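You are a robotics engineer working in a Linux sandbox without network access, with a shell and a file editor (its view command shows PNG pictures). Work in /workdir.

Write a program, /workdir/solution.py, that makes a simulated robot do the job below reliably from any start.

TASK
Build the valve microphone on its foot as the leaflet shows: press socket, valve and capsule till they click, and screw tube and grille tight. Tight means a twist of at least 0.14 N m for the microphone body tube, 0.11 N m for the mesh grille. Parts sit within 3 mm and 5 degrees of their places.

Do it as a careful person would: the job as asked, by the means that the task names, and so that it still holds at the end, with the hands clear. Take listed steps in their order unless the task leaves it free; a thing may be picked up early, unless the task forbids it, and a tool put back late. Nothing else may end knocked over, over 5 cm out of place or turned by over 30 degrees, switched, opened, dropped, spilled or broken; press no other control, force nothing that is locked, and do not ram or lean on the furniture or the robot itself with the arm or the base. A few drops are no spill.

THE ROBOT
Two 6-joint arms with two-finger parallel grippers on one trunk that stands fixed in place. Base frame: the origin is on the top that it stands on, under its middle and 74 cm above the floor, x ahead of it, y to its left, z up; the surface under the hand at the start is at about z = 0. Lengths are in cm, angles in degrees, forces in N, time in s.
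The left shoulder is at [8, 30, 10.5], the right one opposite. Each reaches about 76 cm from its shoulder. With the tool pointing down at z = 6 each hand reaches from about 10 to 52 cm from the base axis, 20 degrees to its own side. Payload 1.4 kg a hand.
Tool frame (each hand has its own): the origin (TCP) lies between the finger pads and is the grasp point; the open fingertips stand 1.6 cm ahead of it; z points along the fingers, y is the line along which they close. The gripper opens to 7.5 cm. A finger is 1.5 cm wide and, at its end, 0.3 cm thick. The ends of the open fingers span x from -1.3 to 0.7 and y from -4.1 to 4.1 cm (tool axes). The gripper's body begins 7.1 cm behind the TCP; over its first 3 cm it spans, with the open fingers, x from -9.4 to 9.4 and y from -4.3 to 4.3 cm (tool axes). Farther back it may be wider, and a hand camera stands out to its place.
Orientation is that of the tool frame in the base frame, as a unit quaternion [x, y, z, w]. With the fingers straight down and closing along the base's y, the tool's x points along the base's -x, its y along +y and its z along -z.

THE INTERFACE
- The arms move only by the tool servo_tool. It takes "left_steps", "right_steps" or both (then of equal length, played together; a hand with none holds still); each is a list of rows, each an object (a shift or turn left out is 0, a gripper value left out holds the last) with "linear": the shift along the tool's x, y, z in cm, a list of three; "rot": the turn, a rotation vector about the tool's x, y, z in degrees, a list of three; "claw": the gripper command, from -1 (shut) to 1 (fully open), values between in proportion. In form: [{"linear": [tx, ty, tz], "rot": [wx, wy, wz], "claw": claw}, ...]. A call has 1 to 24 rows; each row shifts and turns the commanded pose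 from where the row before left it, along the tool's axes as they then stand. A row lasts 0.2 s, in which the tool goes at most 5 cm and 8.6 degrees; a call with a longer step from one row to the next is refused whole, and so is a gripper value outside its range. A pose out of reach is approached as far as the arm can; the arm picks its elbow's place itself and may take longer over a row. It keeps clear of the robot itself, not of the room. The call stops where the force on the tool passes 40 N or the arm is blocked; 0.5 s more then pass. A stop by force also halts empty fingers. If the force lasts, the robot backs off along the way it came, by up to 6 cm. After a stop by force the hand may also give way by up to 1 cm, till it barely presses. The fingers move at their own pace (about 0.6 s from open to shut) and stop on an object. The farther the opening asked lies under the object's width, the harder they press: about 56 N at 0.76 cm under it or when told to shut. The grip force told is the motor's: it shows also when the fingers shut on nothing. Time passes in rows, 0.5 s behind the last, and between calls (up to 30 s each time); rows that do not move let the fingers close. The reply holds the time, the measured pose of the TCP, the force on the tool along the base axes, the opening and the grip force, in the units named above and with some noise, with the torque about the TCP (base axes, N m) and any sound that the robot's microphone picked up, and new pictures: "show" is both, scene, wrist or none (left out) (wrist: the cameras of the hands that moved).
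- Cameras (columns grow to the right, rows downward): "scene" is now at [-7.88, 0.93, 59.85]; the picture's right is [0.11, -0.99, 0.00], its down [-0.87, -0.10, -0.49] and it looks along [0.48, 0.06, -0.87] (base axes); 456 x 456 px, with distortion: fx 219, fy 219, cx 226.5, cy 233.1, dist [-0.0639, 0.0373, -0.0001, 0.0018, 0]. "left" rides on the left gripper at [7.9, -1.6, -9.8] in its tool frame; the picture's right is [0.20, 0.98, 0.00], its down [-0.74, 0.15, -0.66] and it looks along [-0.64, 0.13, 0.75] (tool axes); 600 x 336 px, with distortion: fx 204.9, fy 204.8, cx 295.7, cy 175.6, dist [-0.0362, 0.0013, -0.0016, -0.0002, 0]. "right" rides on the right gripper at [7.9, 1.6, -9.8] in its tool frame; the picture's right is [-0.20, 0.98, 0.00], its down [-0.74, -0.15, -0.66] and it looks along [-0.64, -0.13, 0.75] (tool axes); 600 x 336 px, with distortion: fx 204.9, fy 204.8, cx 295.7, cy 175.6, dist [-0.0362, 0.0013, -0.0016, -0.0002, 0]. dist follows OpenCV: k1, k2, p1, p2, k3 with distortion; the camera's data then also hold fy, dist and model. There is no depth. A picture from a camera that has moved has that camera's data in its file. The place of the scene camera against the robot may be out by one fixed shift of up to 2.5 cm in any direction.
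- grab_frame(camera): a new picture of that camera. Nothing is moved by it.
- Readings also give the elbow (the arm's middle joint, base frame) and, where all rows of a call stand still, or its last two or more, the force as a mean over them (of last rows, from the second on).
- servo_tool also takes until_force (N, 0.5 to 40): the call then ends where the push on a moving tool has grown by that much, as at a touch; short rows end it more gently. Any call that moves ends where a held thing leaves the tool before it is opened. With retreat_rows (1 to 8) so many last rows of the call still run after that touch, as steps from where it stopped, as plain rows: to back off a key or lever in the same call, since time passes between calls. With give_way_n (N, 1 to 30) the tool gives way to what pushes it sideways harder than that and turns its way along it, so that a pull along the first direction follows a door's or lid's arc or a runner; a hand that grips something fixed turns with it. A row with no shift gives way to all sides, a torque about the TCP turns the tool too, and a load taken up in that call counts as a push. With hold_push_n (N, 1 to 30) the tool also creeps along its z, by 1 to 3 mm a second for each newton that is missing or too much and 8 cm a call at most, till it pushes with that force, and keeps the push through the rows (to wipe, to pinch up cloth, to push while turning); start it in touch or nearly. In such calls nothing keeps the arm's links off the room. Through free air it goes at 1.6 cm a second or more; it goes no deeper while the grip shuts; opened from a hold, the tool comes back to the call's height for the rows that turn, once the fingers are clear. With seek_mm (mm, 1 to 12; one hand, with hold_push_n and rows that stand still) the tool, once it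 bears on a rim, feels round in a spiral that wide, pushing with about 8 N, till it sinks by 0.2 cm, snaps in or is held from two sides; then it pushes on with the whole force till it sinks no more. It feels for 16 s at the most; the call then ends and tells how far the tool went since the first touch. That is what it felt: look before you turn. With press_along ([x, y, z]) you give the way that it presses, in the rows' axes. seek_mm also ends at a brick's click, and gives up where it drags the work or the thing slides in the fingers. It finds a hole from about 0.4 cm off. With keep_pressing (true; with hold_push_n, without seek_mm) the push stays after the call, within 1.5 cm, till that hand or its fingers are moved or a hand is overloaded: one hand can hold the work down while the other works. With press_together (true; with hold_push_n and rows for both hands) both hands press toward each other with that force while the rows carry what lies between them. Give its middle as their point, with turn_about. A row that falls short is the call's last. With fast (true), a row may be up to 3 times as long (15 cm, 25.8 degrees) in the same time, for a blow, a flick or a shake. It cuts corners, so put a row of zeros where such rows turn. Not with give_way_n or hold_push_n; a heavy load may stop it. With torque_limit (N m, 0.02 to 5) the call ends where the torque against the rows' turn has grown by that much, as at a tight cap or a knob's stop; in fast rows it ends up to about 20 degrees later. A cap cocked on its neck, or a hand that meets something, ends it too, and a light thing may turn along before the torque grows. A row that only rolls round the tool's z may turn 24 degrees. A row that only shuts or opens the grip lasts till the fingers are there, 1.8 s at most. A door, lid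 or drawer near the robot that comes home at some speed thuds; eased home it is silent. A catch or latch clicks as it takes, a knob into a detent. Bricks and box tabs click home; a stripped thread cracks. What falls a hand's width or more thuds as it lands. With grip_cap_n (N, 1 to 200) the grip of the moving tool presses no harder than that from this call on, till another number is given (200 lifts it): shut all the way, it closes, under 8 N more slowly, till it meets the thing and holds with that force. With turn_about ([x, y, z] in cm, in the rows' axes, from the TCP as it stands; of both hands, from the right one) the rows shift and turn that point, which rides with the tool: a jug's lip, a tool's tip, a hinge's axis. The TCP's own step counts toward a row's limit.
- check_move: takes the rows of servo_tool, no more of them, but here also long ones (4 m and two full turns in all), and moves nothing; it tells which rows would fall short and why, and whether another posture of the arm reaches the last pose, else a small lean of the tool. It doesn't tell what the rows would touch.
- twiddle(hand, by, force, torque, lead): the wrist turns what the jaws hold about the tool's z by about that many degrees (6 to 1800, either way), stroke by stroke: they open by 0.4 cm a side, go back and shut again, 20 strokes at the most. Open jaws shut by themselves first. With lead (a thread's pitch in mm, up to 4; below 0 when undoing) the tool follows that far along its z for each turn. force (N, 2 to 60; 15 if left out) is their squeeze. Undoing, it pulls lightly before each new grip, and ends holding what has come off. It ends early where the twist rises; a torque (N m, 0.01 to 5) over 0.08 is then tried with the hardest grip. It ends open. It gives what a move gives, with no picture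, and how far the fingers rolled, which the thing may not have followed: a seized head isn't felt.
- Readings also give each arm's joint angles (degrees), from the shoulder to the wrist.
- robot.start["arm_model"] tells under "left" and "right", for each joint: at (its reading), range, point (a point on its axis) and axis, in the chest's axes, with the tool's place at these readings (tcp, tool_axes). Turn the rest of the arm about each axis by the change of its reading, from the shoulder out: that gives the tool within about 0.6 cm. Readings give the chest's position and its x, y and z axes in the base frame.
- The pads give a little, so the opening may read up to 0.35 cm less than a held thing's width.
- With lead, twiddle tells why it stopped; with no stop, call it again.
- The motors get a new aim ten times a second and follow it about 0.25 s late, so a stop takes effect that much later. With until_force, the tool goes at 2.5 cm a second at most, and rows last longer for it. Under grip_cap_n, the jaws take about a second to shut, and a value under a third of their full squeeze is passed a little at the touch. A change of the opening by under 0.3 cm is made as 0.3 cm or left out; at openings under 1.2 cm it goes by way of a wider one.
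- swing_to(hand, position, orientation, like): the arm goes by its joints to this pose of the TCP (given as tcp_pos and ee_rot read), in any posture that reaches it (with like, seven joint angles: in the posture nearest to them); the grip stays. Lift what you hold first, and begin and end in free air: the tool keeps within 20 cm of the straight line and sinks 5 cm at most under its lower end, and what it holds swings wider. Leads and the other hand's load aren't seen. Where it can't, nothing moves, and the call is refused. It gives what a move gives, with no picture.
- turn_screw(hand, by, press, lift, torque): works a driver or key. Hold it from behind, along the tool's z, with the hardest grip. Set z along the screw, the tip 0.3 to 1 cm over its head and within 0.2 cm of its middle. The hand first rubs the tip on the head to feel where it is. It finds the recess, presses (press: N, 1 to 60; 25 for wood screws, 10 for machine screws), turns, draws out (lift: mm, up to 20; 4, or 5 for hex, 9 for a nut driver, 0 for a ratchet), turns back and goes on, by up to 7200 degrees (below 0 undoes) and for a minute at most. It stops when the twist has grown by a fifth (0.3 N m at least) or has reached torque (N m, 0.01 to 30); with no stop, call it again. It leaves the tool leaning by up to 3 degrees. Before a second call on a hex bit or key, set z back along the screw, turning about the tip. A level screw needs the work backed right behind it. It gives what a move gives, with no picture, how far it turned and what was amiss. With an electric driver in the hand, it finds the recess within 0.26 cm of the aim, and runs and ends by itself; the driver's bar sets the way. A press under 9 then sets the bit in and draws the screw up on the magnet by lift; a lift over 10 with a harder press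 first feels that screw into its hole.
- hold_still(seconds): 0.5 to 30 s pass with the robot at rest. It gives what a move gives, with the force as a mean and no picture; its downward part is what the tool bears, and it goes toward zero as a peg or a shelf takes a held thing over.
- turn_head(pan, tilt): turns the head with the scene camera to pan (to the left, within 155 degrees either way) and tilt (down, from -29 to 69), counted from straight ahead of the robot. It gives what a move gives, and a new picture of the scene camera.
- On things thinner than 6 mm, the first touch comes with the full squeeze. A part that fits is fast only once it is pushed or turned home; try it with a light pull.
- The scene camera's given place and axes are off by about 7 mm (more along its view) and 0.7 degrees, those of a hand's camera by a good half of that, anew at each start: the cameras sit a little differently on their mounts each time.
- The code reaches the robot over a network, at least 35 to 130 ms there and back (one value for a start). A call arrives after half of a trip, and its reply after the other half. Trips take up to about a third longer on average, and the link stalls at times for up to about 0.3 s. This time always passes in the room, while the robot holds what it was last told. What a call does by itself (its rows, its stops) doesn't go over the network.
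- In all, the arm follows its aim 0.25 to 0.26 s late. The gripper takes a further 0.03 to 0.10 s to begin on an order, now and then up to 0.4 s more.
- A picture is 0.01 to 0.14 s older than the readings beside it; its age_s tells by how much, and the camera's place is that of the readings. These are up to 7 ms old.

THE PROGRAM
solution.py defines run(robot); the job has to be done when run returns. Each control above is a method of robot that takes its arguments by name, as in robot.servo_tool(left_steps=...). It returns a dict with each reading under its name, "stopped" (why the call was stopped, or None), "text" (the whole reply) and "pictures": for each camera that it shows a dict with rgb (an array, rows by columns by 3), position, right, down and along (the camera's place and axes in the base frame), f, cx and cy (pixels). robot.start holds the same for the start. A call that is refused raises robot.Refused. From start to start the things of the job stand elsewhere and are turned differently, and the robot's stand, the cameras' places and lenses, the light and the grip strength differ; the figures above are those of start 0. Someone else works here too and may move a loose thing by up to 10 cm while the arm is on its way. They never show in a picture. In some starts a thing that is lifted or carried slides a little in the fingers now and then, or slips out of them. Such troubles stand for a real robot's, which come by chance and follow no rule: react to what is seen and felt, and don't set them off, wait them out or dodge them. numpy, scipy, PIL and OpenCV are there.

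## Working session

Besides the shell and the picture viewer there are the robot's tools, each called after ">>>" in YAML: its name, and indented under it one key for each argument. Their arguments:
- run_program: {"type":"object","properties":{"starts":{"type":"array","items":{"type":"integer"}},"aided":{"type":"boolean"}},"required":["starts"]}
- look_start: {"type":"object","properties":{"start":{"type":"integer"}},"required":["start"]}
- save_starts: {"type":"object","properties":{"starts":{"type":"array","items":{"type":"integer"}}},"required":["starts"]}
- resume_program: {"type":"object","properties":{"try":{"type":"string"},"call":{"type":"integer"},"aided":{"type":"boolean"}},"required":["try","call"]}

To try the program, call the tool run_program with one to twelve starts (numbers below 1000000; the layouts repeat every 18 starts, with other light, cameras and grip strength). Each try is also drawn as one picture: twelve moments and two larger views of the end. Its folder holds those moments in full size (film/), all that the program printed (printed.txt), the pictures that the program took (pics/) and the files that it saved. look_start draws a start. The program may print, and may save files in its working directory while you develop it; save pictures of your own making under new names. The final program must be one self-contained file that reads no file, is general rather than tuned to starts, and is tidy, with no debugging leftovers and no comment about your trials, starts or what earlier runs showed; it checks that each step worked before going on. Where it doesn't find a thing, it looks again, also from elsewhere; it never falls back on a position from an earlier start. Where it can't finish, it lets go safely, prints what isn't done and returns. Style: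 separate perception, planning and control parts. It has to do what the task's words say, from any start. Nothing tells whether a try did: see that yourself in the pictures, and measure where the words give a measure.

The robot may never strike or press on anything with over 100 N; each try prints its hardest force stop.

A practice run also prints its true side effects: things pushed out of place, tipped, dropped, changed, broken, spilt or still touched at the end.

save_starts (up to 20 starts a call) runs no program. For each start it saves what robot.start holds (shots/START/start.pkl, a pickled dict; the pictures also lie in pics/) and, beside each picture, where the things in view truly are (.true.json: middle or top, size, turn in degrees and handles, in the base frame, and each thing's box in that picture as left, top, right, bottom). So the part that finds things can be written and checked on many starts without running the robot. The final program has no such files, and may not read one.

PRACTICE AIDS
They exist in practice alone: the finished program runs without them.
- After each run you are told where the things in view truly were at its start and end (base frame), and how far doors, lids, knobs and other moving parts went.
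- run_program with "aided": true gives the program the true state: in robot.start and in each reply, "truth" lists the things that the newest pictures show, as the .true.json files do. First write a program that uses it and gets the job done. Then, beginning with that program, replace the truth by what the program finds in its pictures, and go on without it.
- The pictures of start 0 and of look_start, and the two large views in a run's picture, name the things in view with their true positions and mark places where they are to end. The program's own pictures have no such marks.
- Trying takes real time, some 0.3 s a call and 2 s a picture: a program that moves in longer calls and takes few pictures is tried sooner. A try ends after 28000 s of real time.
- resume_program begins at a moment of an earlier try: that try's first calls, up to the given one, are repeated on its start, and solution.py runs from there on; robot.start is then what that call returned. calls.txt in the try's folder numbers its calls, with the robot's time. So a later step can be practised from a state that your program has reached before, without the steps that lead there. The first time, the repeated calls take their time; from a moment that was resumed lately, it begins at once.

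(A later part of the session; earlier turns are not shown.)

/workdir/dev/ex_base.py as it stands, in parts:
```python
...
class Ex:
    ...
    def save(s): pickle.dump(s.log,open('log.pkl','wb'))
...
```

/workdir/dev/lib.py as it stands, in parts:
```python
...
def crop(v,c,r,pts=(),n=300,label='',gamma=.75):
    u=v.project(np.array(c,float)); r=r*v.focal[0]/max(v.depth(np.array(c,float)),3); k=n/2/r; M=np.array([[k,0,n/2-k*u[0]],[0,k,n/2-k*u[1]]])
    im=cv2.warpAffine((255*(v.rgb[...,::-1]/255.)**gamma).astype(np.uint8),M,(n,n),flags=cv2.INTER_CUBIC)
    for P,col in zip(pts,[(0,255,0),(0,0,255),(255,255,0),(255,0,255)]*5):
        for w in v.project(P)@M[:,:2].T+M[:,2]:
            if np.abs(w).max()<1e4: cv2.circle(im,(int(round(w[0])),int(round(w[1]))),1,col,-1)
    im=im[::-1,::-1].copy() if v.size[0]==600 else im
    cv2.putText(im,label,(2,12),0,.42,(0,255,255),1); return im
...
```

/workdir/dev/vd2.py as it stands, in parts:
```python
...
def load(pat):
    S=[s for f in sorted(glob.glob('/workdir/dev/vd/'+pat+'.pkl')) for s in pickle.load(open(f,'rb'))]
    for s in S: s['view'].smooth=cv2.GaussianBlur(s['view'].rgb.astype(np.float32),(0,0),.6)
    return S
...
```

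```bash
cd /workdir && cmp solution.py dev/old/final_045.py && echo same && wc solution.py && ls -d runs/045_* && ls runs/$(ls runs | grep '^045_' | head -1) runs/$(ls runs | grep '^045_' | head -1)/film
```

```text
same
  2633  16221 135873 solution.py
runs/045_start1027
runs/045_start1030
runs/045_start1031
runs/045_start1032
runs/045_start1033
runs/045_start1034
runs/045_start1035
runs/045_start1036
runs/045_start1037
runs/045_start1045
runs/045_start1051
runs/045_start1069
runs/045_start1027:
calls.txt
film
film.png
pics
printed.txt
solution.py

runs/045_start1027/film:
00_0s.png
01_49s.png
02_123s.png
03_172s.png
04_271s.png
05_426s.png
06_659s.png
07_855s.png
08_1055s.png
09_1234s.png
10_1520s.png
11_1834s.png
```

```bash
cd /workdir && python - <<'E'
import glob
from PIL import Image, ImageDraw
ds=sorted(d for d in glob.glob('runs/045_*') if glob.glob(d+'/film/*.png'))
ims=[]
for d in ds:
    f=sorted(glob.glob(d+'/film/*.png'))[-1]
    im=Image.open(f).convert('RGB')
    c=im.crop((200,110,440,266)).resize((480,312),Image.LANCZOS)
    ImageDraw.Draw(c).text((4,4),d.split('/')[-1],fill=(255,255,0))
    ims.append(c)
W=Image.new('RGB',(480*3,312*((len(ims)+2)//3)))
for i,c in enumerate(ims): W.paste(c,((i%3)*480,(i//3)*312))
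W.save('/tmp/a.png'); print(len(ims), im.size)
E
```

```text
12 (640, 400)
```

View /tmp/a.png

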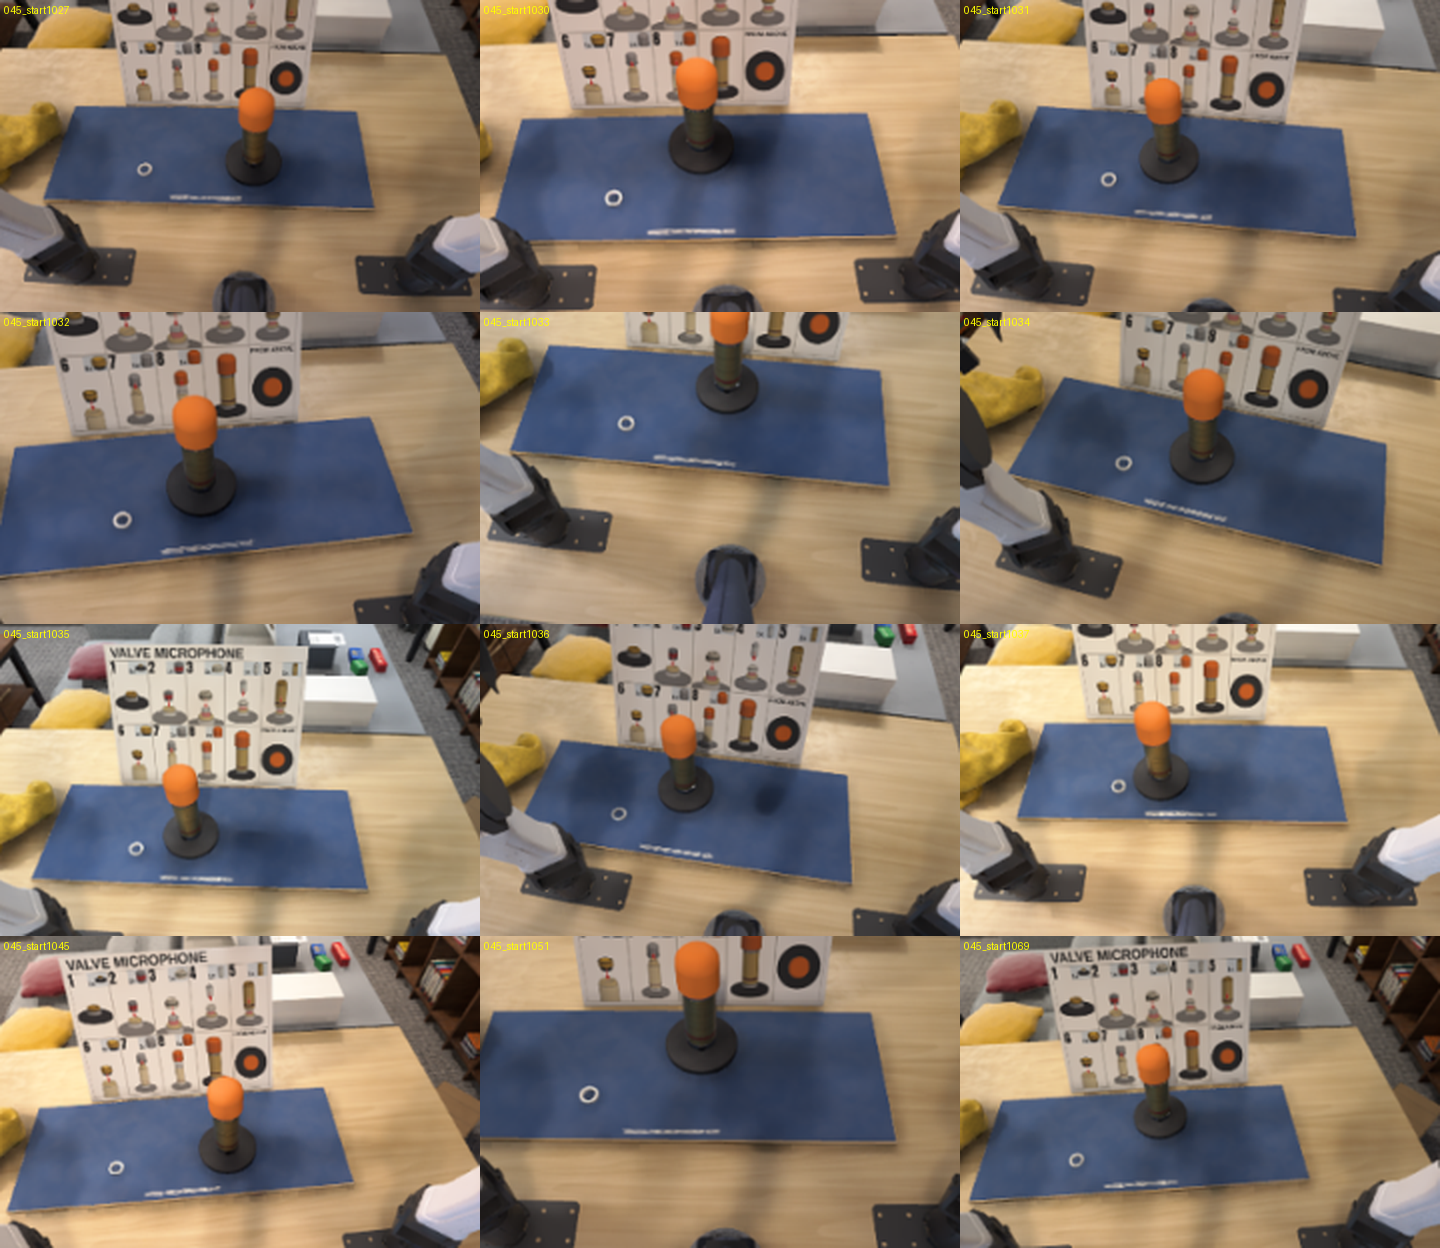

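```bash
cd /workdir && sed -n 1,40p solution.py; grep -n -i "ring\b\|stand\b" solution.py | head -20; f=$(ls shots/*/pics/*scene*.true.json | head -1); python -c "
import json,sys
d=json.load(open('$f'))
t=d if isinstance(d,list) else d.get('things',d)
for x in (t if isinstance(t,list) else t.items()): print(str(x)[:220])
"
```

```text
"""Builds the valve microphone on its foot.

Perception fits the known shapes of the board, the parts and the fingers to the pictures, and so also learns how far
the arms' readings are off. Planning chooses holds and free ways. Control moves the hands, aims each part by sight,
presses it till it clicks or screws it till it is tight, and checks each step before it goes on.
"""

import collections
import contextlib
import copy
import itertools

import cv2
import numpy as np
from scipy import ndimage
from scipy.spatial import ConvexHull
from scipy.spatial.transform import Rotation


# ======================================================================================================
# Geometry: poses are 4 x 4 matrices, lengths are in cm and angles in degrees
# ======================================================================================================

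X, Y, Z = np.eye(3)
DOWN = np.diag([-1.0, 1.0, -1.0])


def unit(v):
    v = np.asarray(v, float)
    return v / np.maximum(np.linalg.norm(v, axis=-1, keepdims=True), 1e-12)


def norm(v):
    return np.linalg.norm(v, axis=-1)


def rot(vector):
    """The rotation matrix of a rotation vector."""
    return Rotation.from_rotvec(np.asarray(vector, float), degrees=True).as_matrix()

118:def bearing(v):
303:# In the board's frame: the lettering on the felt, and the spaces left to the leaflet, to other things and to the parts.
304:LETTERING = box([-12.2, -8.5, 0], [-10.2, 8.5, 1.2])
310:RING = Solid((1.0, 0, 0.5, "white"), (1.41, 0, 0.8, "white"), (1.41, 0.5, 1, "white"), (1.0, 0.5, 1, "white"),
811:        grounds = {"felt": beyond < 0.4, "wood": beyond > -0.4, "steel": LETTERING.distance(on_board) < 0}
1088:        """Place by place: its score as a share of the best, and its best poses that stand, lean or lie either way."""
1279:        """Whether several looks in a row have missed a part that should stand built on the foot."""
1348:        return [Felt(Guess(self.board)), Item(RING, Guess(self.board @ pose(RING_PLACE)))]
1387:            for name, item in zip(["ring"] + [part.name for part in items], things[1:]):
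1478:    To stay high, it also keeps out of the whole space in which parts may stand.
1486:        self.cylinders.append((apply(scene.board, RING_PLACE), Z, RING.radius, RING.length))
1702:    ring = np.array([heading(angle) for angle in range(0, 360, 45)])
1703:    return apply(part.local, np.vstack([ring * radius + Z * height for radius, low, high in part.solid.bulk
1832:                    turns = [bearing(-T[2] if lying else T[:3, 3] - hand.arm.base) for T in places]
1962:    """Moves one arm. It keeps track of its command, of the joints' lag and of where they stand in their play."""
{'name': 'microphone foot', 'centre': [26.9, 11.1, 3.2], 'size': [11.6, 11.6, 4.1], 'yaw': -102.0, 'tilt': 0, 'foot_top_z': [1.1, 5.2], 'box': [189, 199, 227, 232]}
{'name': 'output transformer', 'centre': [38.9, 31.8, 2.5], 'size': [2.6, 2.6, 2.8], 'yaw': 127.0, 'tilt': 0, 'foot_top_z': [1.1, 3.9], 'box': [148, 172, 157, 183]}
{'name': 'foam pop shield', 'centre': [15.9, -6.4, 3.3], 'size': [5.8, 5.8, 5.5], 'yaw': -170.0, 'tilt': 13, 'foot_top_z': [-0.1, 6.7], 'box': [253, 241, 275, 264]}
{'name': 'valve socket', 'centre': [32.8, 25.8, 2.0], 'size': [3.5, 3.5, 1.8], 'yaw': 16.0, 'tilt': 0, 'foot_top_z': [1.1, 2.9], 'box': [160, 189, 171, 200]}
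{'name': 'glass valve', 'centre': [39.2, 8.4, 2.2], 'size': [2.1, 2.1, 5.2], 'yaw': -174.0, 'tilt': 90, 'foot_top_z': [1.1, 3.2], 'box': [216, 178, 227, 191]}
{'name': 'microphone body tube', 'centre': [27.0, -8.8, 3.5], 'size': [4.7, 4.7, 10.3], 'yaw': -179.0, 'tilt': 90, 'foot_top_z': [1.1, 5.8], 'box': [264, 200, 284, 237]}
{'name': 'microphone capsule', 'centre': [15.7, 10.0, 1.1], 'size': [3.3, 3.3, 2.2], 'yaw': 101.0, 'tilt': 0, 'foot_top_z': [0.0, 2.2], 'box': [199, 242, 210, 255]}
{'name': 'mesh grille', 'centre': [32.5, -19.2, 3.5], 'size': [4.7, 4.7, 4.7], 'yaw': 0.0, 'tilt': 0, 'foot_top_z': [1.1, 5.8], 'box': [299, 198, 318, 218]}
{'name': 'microphone kit board', 'centre': [30.8, 12.9, 0.8], 'size': [66.0, 25.0, 1.6], 'yaw': -90.0, 'tilt': 0, 'foot_top_z': [0.0, 1.6], 'box': [108, 168, 311, 255]}
{'name': 'microphone leaflet', 'centre': [54.6, 10.8, 13.3], 'size': [42.0, 19.3, 26.5], 'yaw': -90.0, 'tilt': 0, 'foot_top_z': [0.0, 26.5], 'box': [151, 65, 299, 181]}
{'name': 'yellow kids t-shirt', 'centre': [31.2, 57.7, 2.7], 'corners': [[20.3, 58.0, 0.3], [38.0, 47.0, 4.4], [44.6, 55.6, 0.6], [27.8, 70.2, 0.5]], 'top_z': 8.7, 'own_corners': [[24.3, 59.2, 0.1], [37.8, 68.7, 0.7], [3
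{'name': 'stickers stock case', 'centre': [73.5, -15.0, 4.0], 'size': [12.0, 30.0, 8.0], 'yaw': 0.0, 'tilt': 0, 'foot_top_z': [0.0, 8.0], 'box': [285, 102, 337, 143]}
```

View /workdir/start0/pics/000_scene.png

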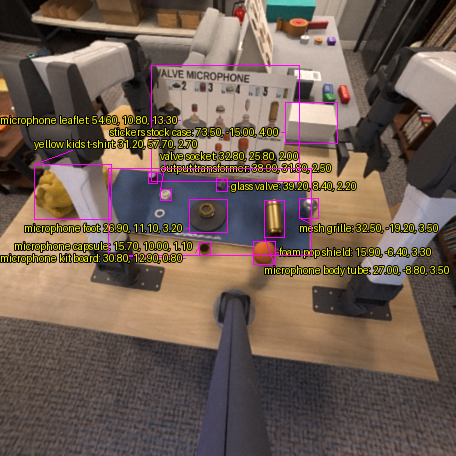

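>>> run_program:
  starts: [1038,1039,1040,1041,1042,1043,1044,1046,1047]
  aided: false

```text
start 1038: the program ran to its end; ended at 1571 s after 981 calls; force stops 0; side effects: none; picture: runs/046_start1038/film.png
truly, at the start (base frame, cm): microphone foot middle [30.8, -2.1, 3.2], turned -90.0 degrees; output transformer middle [26.0, 18.1, 2.5], turned 66.0 degrees; foam pop shield middle [26.2, -26.1, 3.9], turned 93.0 degrees; valve socket middle [34.5, 14.0, 2.0], turned -54.0 degrees; glass valve middle [34.4, 19.2, 2.2], turned 170.0 degrees; microphone body tube middle [34.3, -18.3, 3.5], turned 99.0 degrees; microphone capsule middle [16.8, -0.4, 1.1], turned 94.0 degrees; mesh grille middle [33.8, -27.2, 3.5], turned -35.0 degrees; yellow kids t-shirt middle [31.2, 42.7, 2.7], its own corners (two of the hem, then the upper outer ends) [[24.3, 44.2, 0.1], [37.8, 53.7, 0.7], [38.8, 40.0, 0.2], [31.0, 41.4, 0.1]], the middle of its top edge [37.4, 39.9, 0.6], 20% lying open; microphone kit board middle [30.8, -2.1, 0.8], turned -90.0 degrees; microphone leaflet middle [54.6, -1.5, 13.3], turned -91.0 degrees; stickers stock case middle [73.5, -30.0, 4.0], turned 0.0 degrees
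truly, at the end (base frame, cm): microphone foot middle [30.8, -2.1, 3.2], turned -92.0 degrees; foam pop shield middle [30.7, -2.1, 17.6], turned 119.0 degrees; microphone body tube middle [30.8, -2.1, 9.5], turned 151.0 degrees; mesh grille middle [30.8, -2.1, 16.2], turned 55.0 degrees; yellow kids t-shirt middle [31.2, 42.7, 2.7], its own corners (two of the hem, then the upper outer ends) [[24.3, 44.2, 0.1], [37.8, 53.7, 0.7], [38.8, 40.0, 0.2], [31.0, 41.4, 0.1]], the middle of its top edge [37.4, 39.9, 0.6], 20% lying open
While fitting the transformer: the tube is not where it was.
The socket has clicked home.
The valve has clicked home.
While fitting the tube: the tube is not where it was.
The tube is tight: the torque has risen by 0.35 N m after 3.1 turns.
The capsule has clicked home.
The grille is tight: the torque has risen by 0.47 N m after 3.0 turns.
The microphone is built.

start 1039: the program ran to its end; ended at 1357 s after 822 calls; force stops 0; side effects: none; picture: runs/046_start1039/film.png
truly, at the start (base frame, cm): microphone foot middle [27.4, 14.5, 3.2], turned -14.0 degrees; output transformer middle [31.2, 29.1, 2.5], turned 161.0 degrees; foam pop shield middle [20.4, -10.8, 3.9], turned -76.0 degrees; valve socket middle [39.8, 20.9, 2.0], turned 135.0 degrees; glass valve middle [25.8, 29.4, 2.2], turned 46.0 degrees; microphone body tube middle [39.2, -6.7, 3.5], turned -147.0 degrees; microphone capsule middle [16.3, 0.4, 1.1], turned 16.0 degrees; mesh grille middle [39.2, -15.7, 3.5], turned -88.0 degrees; microphone kit board middle [30.8, 12.9, 0.8], turned -90.0 degrees; microphone leaflet middle [54.2, 11.6, 13.3], turned -89.0 degrees; yellow kids t-shirt middle [31.2, 57.7, 2.7], its own corners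 (two of the hem, then the upper outer ends) [[24.3, 59.2, 0.1], [37.8, 68.7, 0.7], [38.8, 55.0, 0.2], [31.0, 56.4, 0.1]], the middle of its top edge [37.4, 54.9, 0.6], 20% lying open; stickers stock case middle [73.5, -15.0, 4.0], turned 0.0 degrees
truly, at the end (base frame, cm): microphone foot middle [27.4, 14.4, 3.2], turned -15.0 degrees; foam pop shield middle [27.4, 14.3, 17.6], turned -69.0 degrees; microphone body tube middle [27.4, 14.4, 9.5], turned -151.0 degrees; mesh grille middle [27.4, 14.4, 16.2], turned -47.0 degrees; yellow kids t-shirt middle [31.2, 57.7, 2.7], its own corners (two of the hem, then the upper outer ends) [[24.3, 59.2, 0.1], [37.8, 68.7, 0.7], [38.8, 55.0, 0.2], [31.0, 56.4, 0.1]], the middle of its top edge [37.4, 54.9, 0.6], 20% lying open; microphone kit board middle [30.8, 12.9, 0.8], turned -90.0 degrees
The socket has clicked home.
The valve has clicked home.
The tube is tight: the torque has risen by 0.50 N m after 3.1 turns.
The capsule has clicked home.
The grille is tight: the torque has risen by 0.25 N m after 3.1 turns.
The microphone is built.

start 1040: the program ran to its end; ended at 1398 s after 858 calls; force stops 0; side effects: none; picture: runs/046_start1040/film.png
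truly, at the start (base frame, cm): microphone foot middle [26.2, 4.0, 3.2], turned 164.0 degrees; output transformer middle [40.2, 1.7, 2.5], turned -41.0 degrees; foam pop shield middle [15.3, -16.5, 3.2], turned -23.0 degrees; valve socket middle [32.0, -7.0, 2.0], turned -72.0 degrees; glass valve middle [26.4, -13.2, 2.2], turned -179.0 degrees; microphone body tube middle [40.1, -18.5, 3.5], turned -134.0 degrees; microphone capsule middle [21.3, -7.8, 2.2], turned -144.0 degrees; mesh grille middle [29.3, -28.3, 3.5], turned -6.0 degrees; yellow kids t-shirt middle [31.2, 47.7, 2.7], its own corners (two of the hem, then the upper outer ends) [[24.3, 49.2, 0.1], [37.8, 58.7, 0.7], [38.8, 45.0, 0.2], [31.0, 46.4, 0.1]], the middle of its top edge [37.4, 44.9, 0.6], 20% lying open; microphone kit board middle [30.8, 2.9, 0.8], turned -90.0 degrees; microphone leaflet middle [54.1, 0.2, 13.3], turned -91.0 degrees; stickers stock case middle [73.5, -25.0, 4.0], turned 0.0 degrees
truly, at the end (base frame, cm): microphone foot middle [26.2, 4.0, 3.2], turned 163.0 degrees; foam pop shield middle [26.2, 3.9, 17.6], turned 72.0 degrees; microphone body tube middle [26.2, 4.0, 9.5], turned -23.0 degrees; mesh grille middle [26.2, 4.0, 16.2], turned 50.0 degrees; yellow kids t-shirt middle [31.2, 47.7, 2.7], its own corners (two of the hem, then the upper outer ends) [[24.3, 49.2, 0.1], [37.8, 58.7, 0.7], [38.8, 45.0, 0.2], [31.0, 46.4, 0.1]], the middle of its top edge [37.4, 44.9, 0.6], 20% lying open
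The socket has clicked home.
The valve has clicked home.
The tube is tight: the torque has risen by 0.40 N m after 3.1 turns.
The capsule has clicked home.
The grille is tight: the torque has risen by 0.30 N m after 3.1 turns.
The microphone is built.

start 1041: the program ran to its end; ended at 1618 s after 989 calls; force stops 0; side effects: none; picture: runs/046_start1041/film.png
truly, at the start (base frame, cm): microphone foot middle [28.6, 13.3, 3.2], turned 149.0 degrees; output transformer middle [41.1, 27.9, 2.5], turned 45.0 degrees; foam pop shield middle [20.0, -8.4, 3.9], turned -23.0 degrees; valve socket middle [25.9, 29.1, 2.0], turned -63.0 degrees; glass valve middle [40.8, 14.0, 2.2], turned 119.0 degrees; microphone body tube middle [38.4, -0.4, 3.5], turned 99.0 degrees; microphone capsule middle [15.6, 1.2, 1.7], turned 86.0 degrees; mesh grille middle [24.7, -17.7, 3.5], turned 73.0 degrees; microphone leaflet middle [54.7, 22.9, 13.3], turned -91.0 degrees; microphone kit board middle [30.8, 12.9, 0.8], turned -90.0 degrees; yellow kids t-shirt middle [31.2, 57.7, 2.7], its own corners (two of the hem, then the upper outer ends) [[24.3, 59.2, 0.1], [37.8, 68.7, 0.7], [38.8, 55.0, 0.2], [31.0, 56.4, 0.1]], the middle of its top edge [37.4, 54.9, 0.6], 20% lying open; stickers stock case middle [73.5, -15.0, 4.0], turned 0.0 degrees
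truly, at the end (base frame, cm): microphone foot middle [28.7, 13.2, 3.2], turned 147.0 degrees; foam pop shield middle [28.8, 13.2, 17.6], turned -13.0 degrees; microphone body tube middle [28.7, 13.2, 9.5], turned -166.0 degrees; mesh grille middle [28.7, 13.2, 16.2], turned 91.0 degrees; yellow kids t-shirt middle [31.2, 57.7, 2.7], its own corners (two of the hem, then the upper outer ends) [[24.3, 59.2, 0.1], [37.8, 68.7, 0.7], [38.8, 55.0, 0.2], [31.0, 56.4, 0.1]], the middle of its top edge [37.4, 54.9, 0.6], 20% lying open; microphone leaflet middle [54.7, 22.9, 13.3], turned -91.0 degrees; microphone kit board middle [30.8, 12.9, 0.8], turned -90.0 degrees
While fitting the transformer: the tube is not where it was.
The socket has clicked home.
While fitting the valve: the valve is not where it was.
While fitting the valve: the left arm was stopped in row 2 (left hand): the held thing left the tool; the commanded pose is now the measured one.
The valve has clicked home.
The tube is tight: the torque has risen by 0.33 N m after 3.1 turns.
The capsule has clicked home.
The grille is tight: the torque has risen by 0.43 N m after 3.1 turns.
The microphone is built.

start 1042: the program ran to its end; ended at 1493 s after 947 calls; force stops 0; side effects: none; picture: runs/046_start1042/film.png
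truly, at the start (base frame, cm): microphone foot middle [27.9, 1.4, 3.2], turned -73.0 degrees; output transformer middle [30.5, 19.0, 2.5], turned -166.0 degrees; foam pop shield middle [16.3, -19.7, 3.9], turned 1.0 degrees; valve socket middle [21.5, 24.3, 2.0], turned 93.0 degrees; glass valve middle [25.4, 16.0, 2.2], turned 27.0 degrees; microphone body tube middle [26.7, -12.9, 3.5], turned 86.0 degrees; microphone capsule middle [10.9, 5.5, 1.1], turned 86.0 degrees; mesh grille middle [28.6, -29.0, 3.5], turned -155.0 degrees; yellow kids t-shirt middle [26.2, 47.7, 2.7], its own corners (two of the hem, then the upper outer ends) [[19.3, 49.2, 0.1], [32.8, 58.7, 0.7], [33.8, 45.0, 0.2], [26.0, 46.4, 0.1]], the middle of its top edge [32.4, 44.9, 0.6], 20% lying open; microphone leaflet middle [49.6, 3.0, 13.3], turned -91.0 degrees; stickers stock case middle [68.5, -25.0, 4.0], turned 0.0 degrees; microphone kit board middle [25.8, 2.9, 0.8], turned -90.0 degrees
truly, at the end (base frame, cm): microphone foot middle [27.9, 1.4, 3.2], turned -74.0 degrees; foam pop shield middle [27.9, 1.5, 17.6], turned 61.0 degrees; microphone body tube middle [27.9, 1.4, 9.5], turned -89.0 degrees; mesh grille middle [27.9, 1.4, 16.2], turned -174.0 degrees; yellow kids t-shirt middle [26.2, 47.7, 2.7], its own corners (two of the hem, then the upper outer ends) [[19.3, 49.2, 0.1], [32.8, 58.7, 0.7], [33.8, 45.0, 0.2], [26.0, 46.4, 0.1]], the middle of its top edge [32.4, 44.9, 0.6], 20% lying open
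While fitting the transformer: the tube is not where it was.
The socket has clicked home.
The valve has clicked home.
While fitting the tube: the tube is not where it was.
The tube is tight: the torque has risen by 0.27 N m after 3.0 turns.
The capsule has clicked home.
The grille is tight: the torque has risen by 0.36 N m after 3.1 turns.
The microphone is built.

start 1043: the program ran to its end; ended at 1398 s after 825 calls; force stops 0; side effects: none; picture: runs/046_start1043/film.png
truly, at the start (base frame, cm): microphone foot middle [29.1, 2.8, 3.2], turned -90.0 degrees; output transformer middle [38.2, 23.5, 2.5], turned 20.0 degrees; foam pop shield middle [17.5, -14.9, 3.9], turned 32.0 degrees; valve socket middle [29.1, 15.4, 2.0], turned 104.0 degrees; glass valve middle [29.5, 21.0, 2.2], turned 93.0 degrees; microphone body tube middle [29.9, -10.1, 3.5], turned -145.0 degrees; microphone capsule middle [18.2, -7.0, 2.2], turned 71.0 degrees; mesh grille middle [31.2, -19.7, 3.5], turned -114.0 degrees; yellow kids t-shirt middle [31.2, 47.7, 2.7], its own corners (two of the hem, then the upper outer ends) [[24.3, 49.2, 0.1], [37.8, 58.7, 0.7], [38.8, 45.0, 0.2], [31.0, 46.4, 0.1]], the middle of its top edge [37.4, 44.9, 0.6], 20% lying open; microphone leaflet middle [53.9, 2.9, 13.3], turned -90.0 degrees; microphone kit board middle [29.1, 2.8, 0.8], turned -90.0 degrees; stickers stock case middle [73.5, -25.0, 4.0], turned 0.0 degrees
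truly, at the end (base frame, cm): microphone foot middle [29.2, 2.7, 3.2], turned -92.0 degrees; foam pop shield middle [29.2, 2.7, 17.6], turned 62.0 degrees; microphone body tube middle [29.2, 2.7, 9.5], turned -109.0 degrees; mesh grille middle [29.2, 2.7, 16.2], turned -95.0 degrees; yellow kids t-shirt middle [31.2, 47.7, 2.7], its own corners (two of the hem, then the upper outer ends) [[24.3, 49.2, 0.1], [37.8, 58.7, 0.7], [38.8, 45.0, 0.2], [31.0, 46.4, 0.1]], the middle of its top edge [37.4, 44.9, 0.6], 20% lying open
While fitting the transformer: the tube is not where it was.
The socket has clicked home.
The valve has clicked home.
While fitting the tube: the tube is not where it was.
The tube is tight: the torque has risen by 0.26 N m after 3.1 turns.
The capsule has clicked home.
The grille is tight: the torque has risen by 0.45 N m after 3.0 turns.
The microphone is built.

start 1044: the program ran to its end; ended at 1521 s after 949 calls; force stops 0; side effects: none; picture: runs/046_start1044/film.png
truly, at the start (base frame, cm): microphone foot middle [26.9, 11.1, 3.2], turned -102.0 degrees; output transformer middle [38.9, 31.8, 2.5], turned 127.0 degrees; foam pop shield middle [15.9, -6.4, 3.3], turned -170.0 degrees; valve socket middle [32.8, 25.8, 2.0], turned 16.0 degrees; glass valve middle [39.2, 8.4, 2.2], turned -174.0 degrees; microphone body tube middle [27.0, -8.8, 3.5], turned -179.0 degrees; microphone capsule middle [15.7, 10.0, 1.1], turned 101.0 degrees; mesh grille middle [32.5, -19.2, 3.5], turned 0.0 degrees; microphone kit board middle [30.8, 12.9, 0.8], turned -90.0 degrees; microphone leaflet middle [54.6, 10.8, 13.3], turned -90.0 degrees; yellow kids t-shirt middle [31.2, 57.7, 2.7], its own corners (two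 of the hem, then the upper outer ends) [[24.3, 59.2, 0.1], [37.8, 68.7, 0.7], [38.8, 55.0, 0.2], [31.0, 56.4, 0.1]], the middle of its top edge [37.4, 54.9, 0.6], 20% lying open; stickers stock case middle [73.5, -15.0, 4.0], turned 0.0 degrees
truly, at the end (base frame, cm): microphone foot middle [26.9, 11.0, 3.2], turned -103.0 degrees; foam pop shield middle [27.0, 11.0, 17.6], turned -91.0 degrees; microphone body tube middle [26.9, 11.0, 9.5], turned -122.0 degrees; mesh grille middle [26.9, 11.0, 16.2], turned -13.0 degrees; yellow kids t-shirt middle [31.2, 57.7, 2.7], its own corners (two of the hem, then the upper outer ends) [[24.3, 59.2, 0.1], [37.8, 68.7, 0.7], [38.8, 55.0, 0.2], [31.0, 56.4, 0.1]], the middle of its top edge [37.4, 54.9, 0.6], 20% lying open; microphone kit board middle [30.8, 12.9, 0.8], turned -90.0 degrees
The socket has clicked home.
The valve has clicked home.
The tube is tight: the torque has risen by 0.36 N m after 3.1 turns.
The capsule has clicked home.
The grille is tight: the torque has risen by 0.29 N m after 3.1 turns.
The microphone is built.

start 1046: the program ran to its end; ended at 1652 s after 1020 calls; force stops 0; side effects: none; picture: runs/046_start1046/film.png
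truly, at the start (base frame, cm): microphone foot middle [25.7, 13.8, 3.2], turned 171.0 degrees; output transformer middle [33.3, 25.9, 2.5], turned -27.0 degrees; foam pop shield middle [12.4, -9.2, 3.3], turned 70.0 degrees; valve socket middle [38.0, 3.5, 2.0], turned -179.0 degrees; glass valve middle [27.0, 31.8, 2.2], turned 90.0 degrees; microphone body tube middle [36.4, 12.7, 3.5], turned 152.0 degrees; microphone capsule middle [20.1, -5.0, 2.2], turned 87.0 degrees; mesh grille middle [27.4, -19.0, 3.5], turned -163.0 degrees; microphone leaflet middle [54.4, 15.6, 13.3], turned -89.0 degrees; microphone kit board middle [29.0, 11.9, 0.8], turned -94.0 degrees; yellow kids t-shirt middle [31.2, 57.7, 2.7], its own corners (two of the hem, then the upper outer ends) [[24.3, 59.2, 0.1], [37.8, 68.7, 0.7], [38.8, 55.0, 0.2], [31.0, 56.4, 0.1]], the middle of its top edge [37.4, 54.9, 0.6], 20% lying open; stickers stock case middle [73.5, -15.0, 4.0], turned 0.0 degrees
truly, at the end (base frame, cm): microphone foot middle [25.7, 13.9, 3.2], turned 169.0 degrees; foam pop shield middle [25.7, 13.9, 17.6], turned -27.0 degrees; microphone body tube middle [25.7, 13.9, 9.5], turned 180.0 degrees; mesh grille middle [25.7, 13.9, 16.2], turned -133.0 degrees; yellow kids t-shirt middle [31.2, 57.7, 2.7], its own corners (two of the hem, then the upper outer ends) [[24.3, 59.2, 0.1], [37.8, 68.7, 0.7], [38.8, 55.0, 0.2], [31.0, 56.4, 0.1]], the middle of its top edge [37.4, 54.9, 0.6], 20% lying open; microphone kit board middle [29.0, 11.9, 0.8], turned -94.0 degrees; microphone leaflet middle [54.4, 15.6, 13.3], turned -89.0 degrees
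The socket has clicked home.
While fitting the valve: the valve is not where it was.
The valve has clicked home.
The tube is tight: the torque has risen by 0.36 N m after 3.1 turns.
The capsule has clicked home.
The grille is tight: the torque has risen by 0.48 N m after 3.0 turns.
While fitting the foam: the foam has not gone in.
The microphone is built.

start 1047: the program ran to its end; ended at 1668 s after 1016 calls; force stops 0; side effects: none; picture: runs/046_start1047/film.png
truly, at the start (base frame, cm): microphone foot middle [26.0, 12.8, 3.2], turned 162.0 degrees; output transformer middle [40.7, 8.5, 2.5], turned -109.0 degrees; foam pop shield middle [25.9, -11.2, 3.9], turned 165.0 degrees; valve socket middle [25.7, 32.2, 2.0], turned 144.0 degrees; glass valve middle [36.5, 13.8, 2.2], turned -48.0 degrees; microphone body tube middle [32.2, -1.4, 3.5], turned 12.0 degrees; microphone capsule middle [21.9, 1.1, 2.2], turned -112.0 degrees; mesh grille middle [41.5, -16.6, 3.5], turned 39.0 degrees; microphone leaflet middle [53.9, 12.9, 13.3], turned -90.0 degrees; microphone kit board middle [30.8, 12.9, 0.8], turned -90.0 degrees; yellow kids t-shirt middle [31.2, 57.7, 2.7], its own corners (two of the hem, then the upper outer ends) [[24.3, 59.2, 0.1], [37.8, 68.7, 0.7], [38.8, 55.0, 0.2], [31.0, 56.4, 0.1]], the middle of its top edge [37.4, 54.9, 0.6], 20% lying open; stickers stock case middle [73.5, -15.0, 4.0], turned 0.0 degrees
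truly, at the end (base frame, cm): microphone foot middle [26.1, 12.7, 3.2], turned 158.0 degrees; foam pop shield middle [26.2, 12.7, 17.6], turned 176.0 degrees; microphone body tube middle [26.1, 12.7, 9.5], turned -82.0 degrees; mesh grille middle [26.1, 12.7, 16.2], turned -62.0 degrees; yellow kids t-shirt middle [31.2, 57.7, 2.7], its own corners (two of the hem, then the upper outer ends) [[24.3, 59.2, 0.1], [37.8, 68.7, 0.7], [38.8, 55.0, 0.2], [31.0, 56.4, 0.1]], the middle of its top edge [37.4, 54.9, 0.6], 20% lying open; microphone kit board middle [30.8, 12.9, 0.8], turned -90.0 degrees; microphone leaflet middle [53.9, 12.9, 13.3], turned -90.0 degrees
The socket has clicked home.
The valve has clicked home.
The tube is tight: the torque has risen by 0.37 N m after 3.1 turns.
The capsule has clicked home.
While fitting the grille: the grille is not where it was.
The grille is tight: the torque has risen by 0.52 N m after 3.4 turns.
The microphone is built.
```

```bash
cd /workdir && python - <<'E'
import glob
from PIL import Image, ImageDraw
ds=sorted(d for d in glob.glob('runs/046_*') if glob.glob(d+'/film/*.png'))
ims=[]
for d in ds:
    f=sorted(glob.glob(d+'/film/*.png'))[-1]
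    im=Image.open(f).convert('RGB')
    c=im.crop((200,95,440,251)).resize((480,312),Image.LANCZOS)
    ImageDraw.Draw(c).text((4,4),d.split('/')[-1],fill=(255,255,0))
    ims.append(c)
W=Image.new('RGB',(480*3,312*((len(ims)+2)//3)))
for i,c in enumerate(ims): W.paste(c,((i%3)*480,(i//3)*312))
W.save('/tmp/end46.png'); print(len(ims))
E
grep -n -i "left the tool\|thud" runs/046_start1041/calls.txt | cut -c1-300; head -c 600 runs/046_start1041/calls.txt; echo; ls runs/046_start1041/pics | wc -l; ls runs/046_start1041/pics | head; cat dev/pm.py; grep -l -i "left the tool" runs/04[56]_*/printed.txt runs/04[56]_*/calls.txt; echo; grep -c "not where it was" runs/04[56]_*/printed.txt; grep -l "has not gone in" runs/04[56]_*/printed.txt
```

```text
9
1 0.8 s servo_tool
2 1.7 s servo_tool
3 4.7 s servo_tool
4 7.7 s servo_tool
5 11.1 s servo_tool
6 14.7 s servo_tool
7 15.4 s servo_tool
8 19.7 s servo_tool
9 20.5 s servo_tool
10 24.8 s servo_tool
11 25.6 s servo_tool
12 30.1 s servo_tool
13 35.1 s servo_tool
14 35.9 s servo_tool
15 39.3 s servo_tool
16 44.7 s servo_tool
17 48.7 s servo_tool
18 49.5 s servo_tool
19 55.5 s servo_tool
20 59.1 s servo_tool
21 62.5 s servo_tool
22 63.3 s servo_tool
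23 68.7 s servo_tool
24 71.5 s servo_tool
25 72.3 s servo_tool
26 88.9 s servo_tool
27 94.4 s servo_tool
28 97.0 s servo_tool
29 97.8 s servo_tool
30 9
386
000_left.json
000_left.png
000_right.json
000_right.png
000_scene.json
000_scene.png
001_scene.json
001_scene.png
002_left.json
002_left.png
import sys,glob,os
from PIL import Image, ImageDraw
run,a,b=sys.argv[1],int(sys.argv[2]),int(sys.argv[3])
fs=sorted([f for f in glob.glob(f'/workdir/runs/{run}/pics/*.png') if a<=int(os.path.basename(f).split('_')[0])<=b],key=lambda f:(int(os.path.basename(f).split('_')[0]),f))
out=Image.new('RGB',(4*400,(len(fs)+3)//4*224))
for k,f in enumerate(fs):
    im=Image.open(f).convert('RGB'); im=(im.rotate(180) if im.size[0]==600 else im).resize((400,224)); ImageDraw.Draw(im).text((4,4),os.path.basename(f),fill=(255,255,0)); out.paste(im,(k%4*400,k//4*224))
out.save('/tmp/a.png')
runs/046_start1041/printed.txt

runs/045_start1027/printed.txt:2
runs/045_start1030/printed.txt:0
runs/045_start1031/printed.txt:0
runs/045_start1032/printed.txt:1
runs/045_start1033/printed.txt:1
runs/045_start1034/printed.txt:0
runs/045_start1035/printed.txt:1
runs/045_start1036/printed.txt:1
runs/045_start1037/printed.txt:1
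runs/045_start1045/printed.txt:1
runs/045_start1051/printed.txt:1
runs/045_start1069/printed.txt:0
runs/046_start1038/printed.txt:2
runs/046_start1039/printed.txt:0
runs/046_start1040/printed.txt:0
runs/046_start1041/printed.txt:2
runs/046_start1042/printed.txt:2
runs/046_start1043/printed.txt:2
runs/046_start1044/printed.txt:0
runs/046_start1046/printed.txt:1
runs/046_start1047/printed.txt:1
runs/045_start1036/printed.txt
runs/045_start1051/printed.txt
runs/046_start1046/printed.txt
```

View /tmp/end46.png

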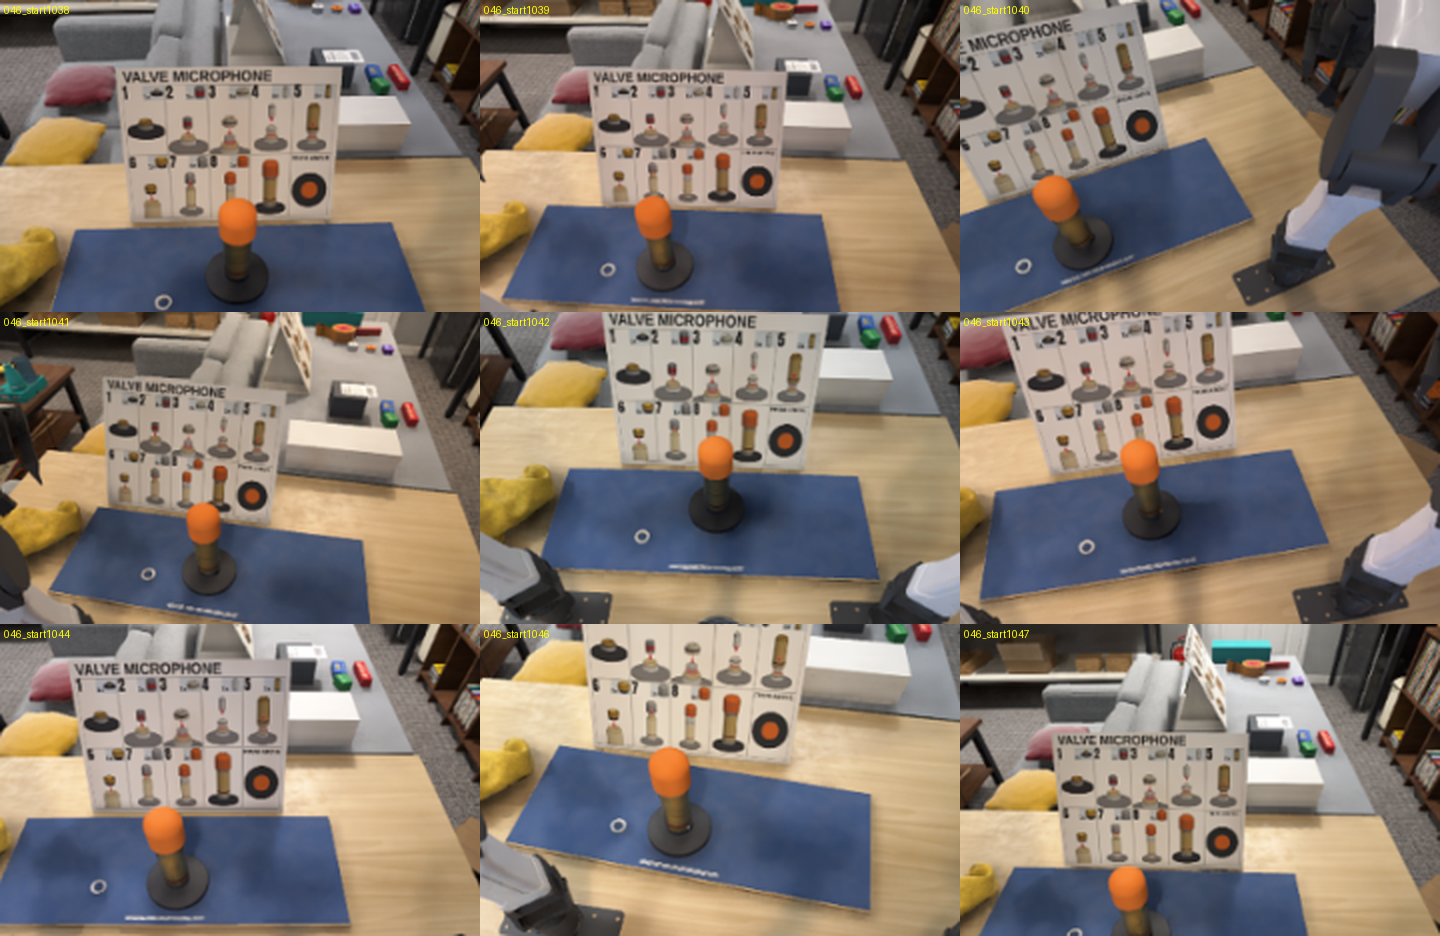

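```bash
cd /workdir && ls runs/046_start1041/pics/*.png | xargs -n1 basename | tr '\n' ' '; echo; cat runs/046_start1041/pics/060_*.json | head -c 600; python dev/pm.py 046_start1041 62 93
```

```text
000_left.png 000_right.png 000_scene.png 001_scene.png 002_left.png 002_right.png 009_left.png 012_left.png 015_left.png 020_right.png 025_right.png 031_right.png 035_scene.png 041_left.png 043_left.png 047_left.png 053_left.png 057_left.png 065_left.png 065_right.png 066_left.png 066_right.png 070_left.png 070_right.png 074_left.png 074_right.png 078_left.png 078_right.png 084_left.png 087_left.png 089_left.png 091_left.png 095_left.png 1002_left.png 1007_left.png 1012_left.png 101_left.png 101_right.png 1022_left.png 1027_left.png 1027_right.png 1032_left.png 1032_right.png 1034_left.png 1034_right.png 1040_left.png 1040_right.png 1045_left.png 1045_right.png 1048_left.png 1048_right.png 109_left.png 109_right.png 112_left.png 112_right.png 122_left.png 122_right.png 129_left.png 134_left.png 138_left.png 140_left.png 143_left.png 147_left.png 150_left.png 155_left.png 157_left.png 164_left.png 171_right.png 174_right.png 176_right.png 178_right.png 181_right.png 186_left.png 186_right.png 191_left.png 191_right.png 197_left.png 197_right.png 200_left.png 200_right.png 208_left.png 208_right.png 212_left.png 212_right.png 218_left.png 221_left.png 223_left.png 225_left.png 241_left.png 244_left.png 248_left.png 254_left.png 258_left.png 263_left.png 268_left.png 272_left.png 276_left.png 277_left.png 281_left.png 286_left.png 291_left.png 297_left.png 297_right.png 302_left.png 302_right.png 304_left.png 304_right.png 306_left.png 306_right.png 308_left.png 308_right.png 314_left.png 314_right.png 318_left.png 318_right.png 321_left.png 321_right.png 328_left.png 330_left.png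 332_left.png 338_left.png 359_left.png 384_left.png 407_left.png 432_left.png 455_left.png 478_left.png 503_left.png 525_left.png 548_left.png 562_left.png 569_left.png 576_right.png 579_right.png 581_right.png 587_right.png 590_right.png 594_right.png 599_right.png 605_right.png 612_right.png 614_right.png 619_right.png 624_right.png 627_right.png 633_left.png 633_right.png 648_left.png 648_right.png 653_left.png 653_right.png 660_left.png 660_right.png 663_left.png 663_right.png 670_left.png 672_left.png 674_left.png 676_left.png 689_left.png 692_left.png 697_left.png 702_left.png 707_left.png 714_left.png 720_left.png 720_right.png 724_left.png 724_right.png 726_left.png 726_right.png 737_left.png 737_right.png 740_left.png 740_right.png 743_left.png 743_right.png 749_left.png 752_left.png 754_left.png 758_left.png 779_left.png 801_left.png 824_left.png 847_left.png 869_left.png 893_left.png 918_left.png 942_left.png 966_left.png 979_left.png 989_left.png 998_left.png cat: 'runs/046_start1041/pics/060_*.json': No such file or directory
```

View /tmp/a.png

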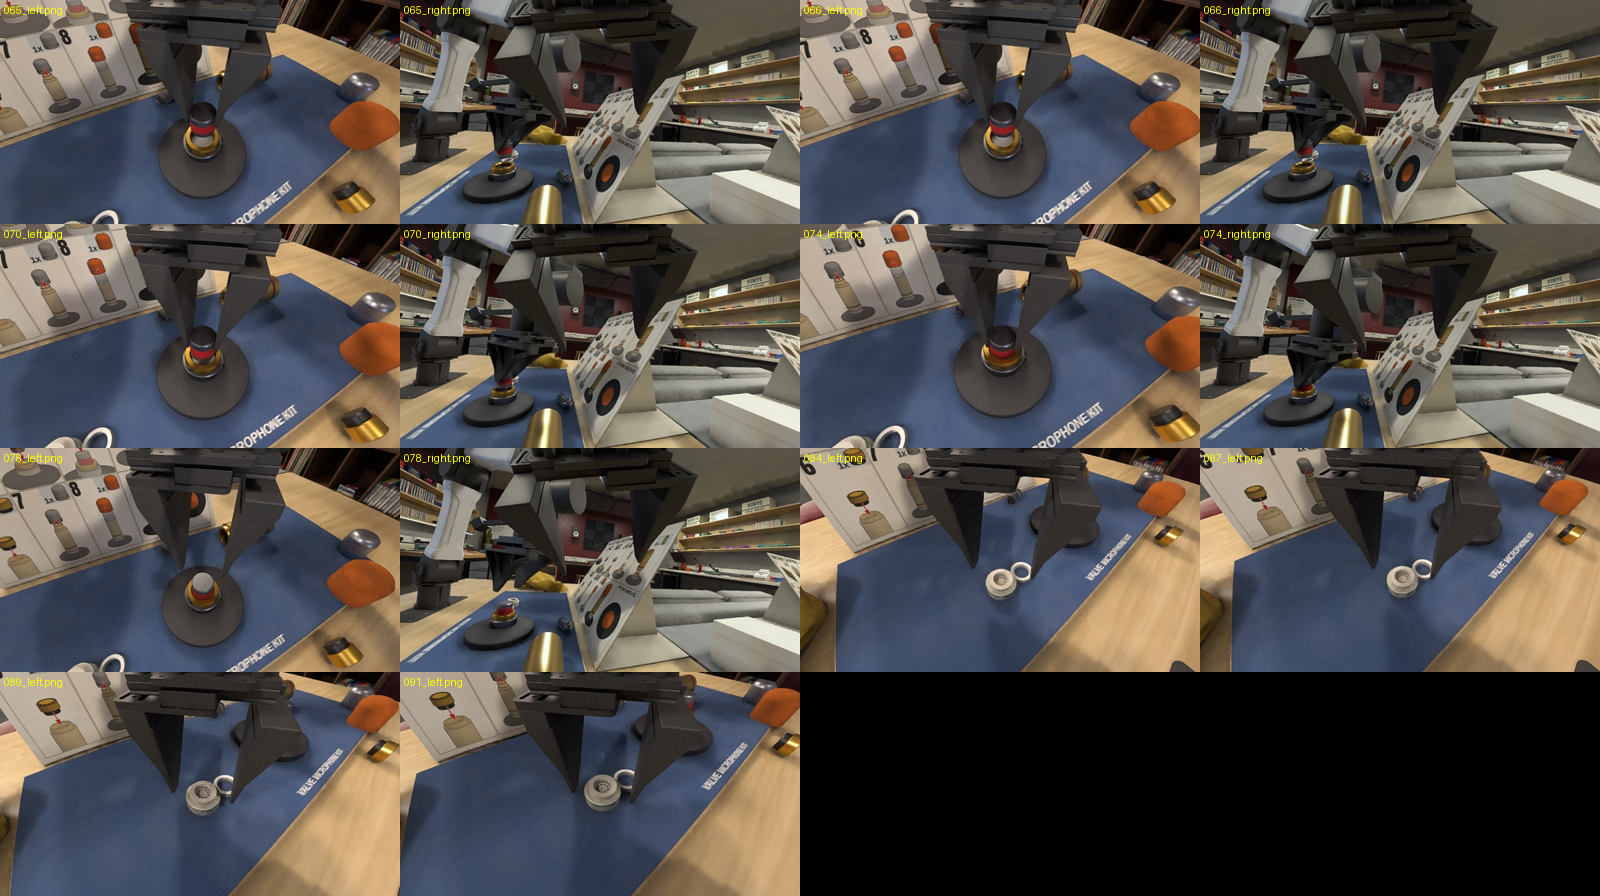

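```bash
cd /workdir && python dev/pm.py 046_start1041 129 186 && cmp solution.py dev/old/final_045.py && echo same
```

```text
same
```

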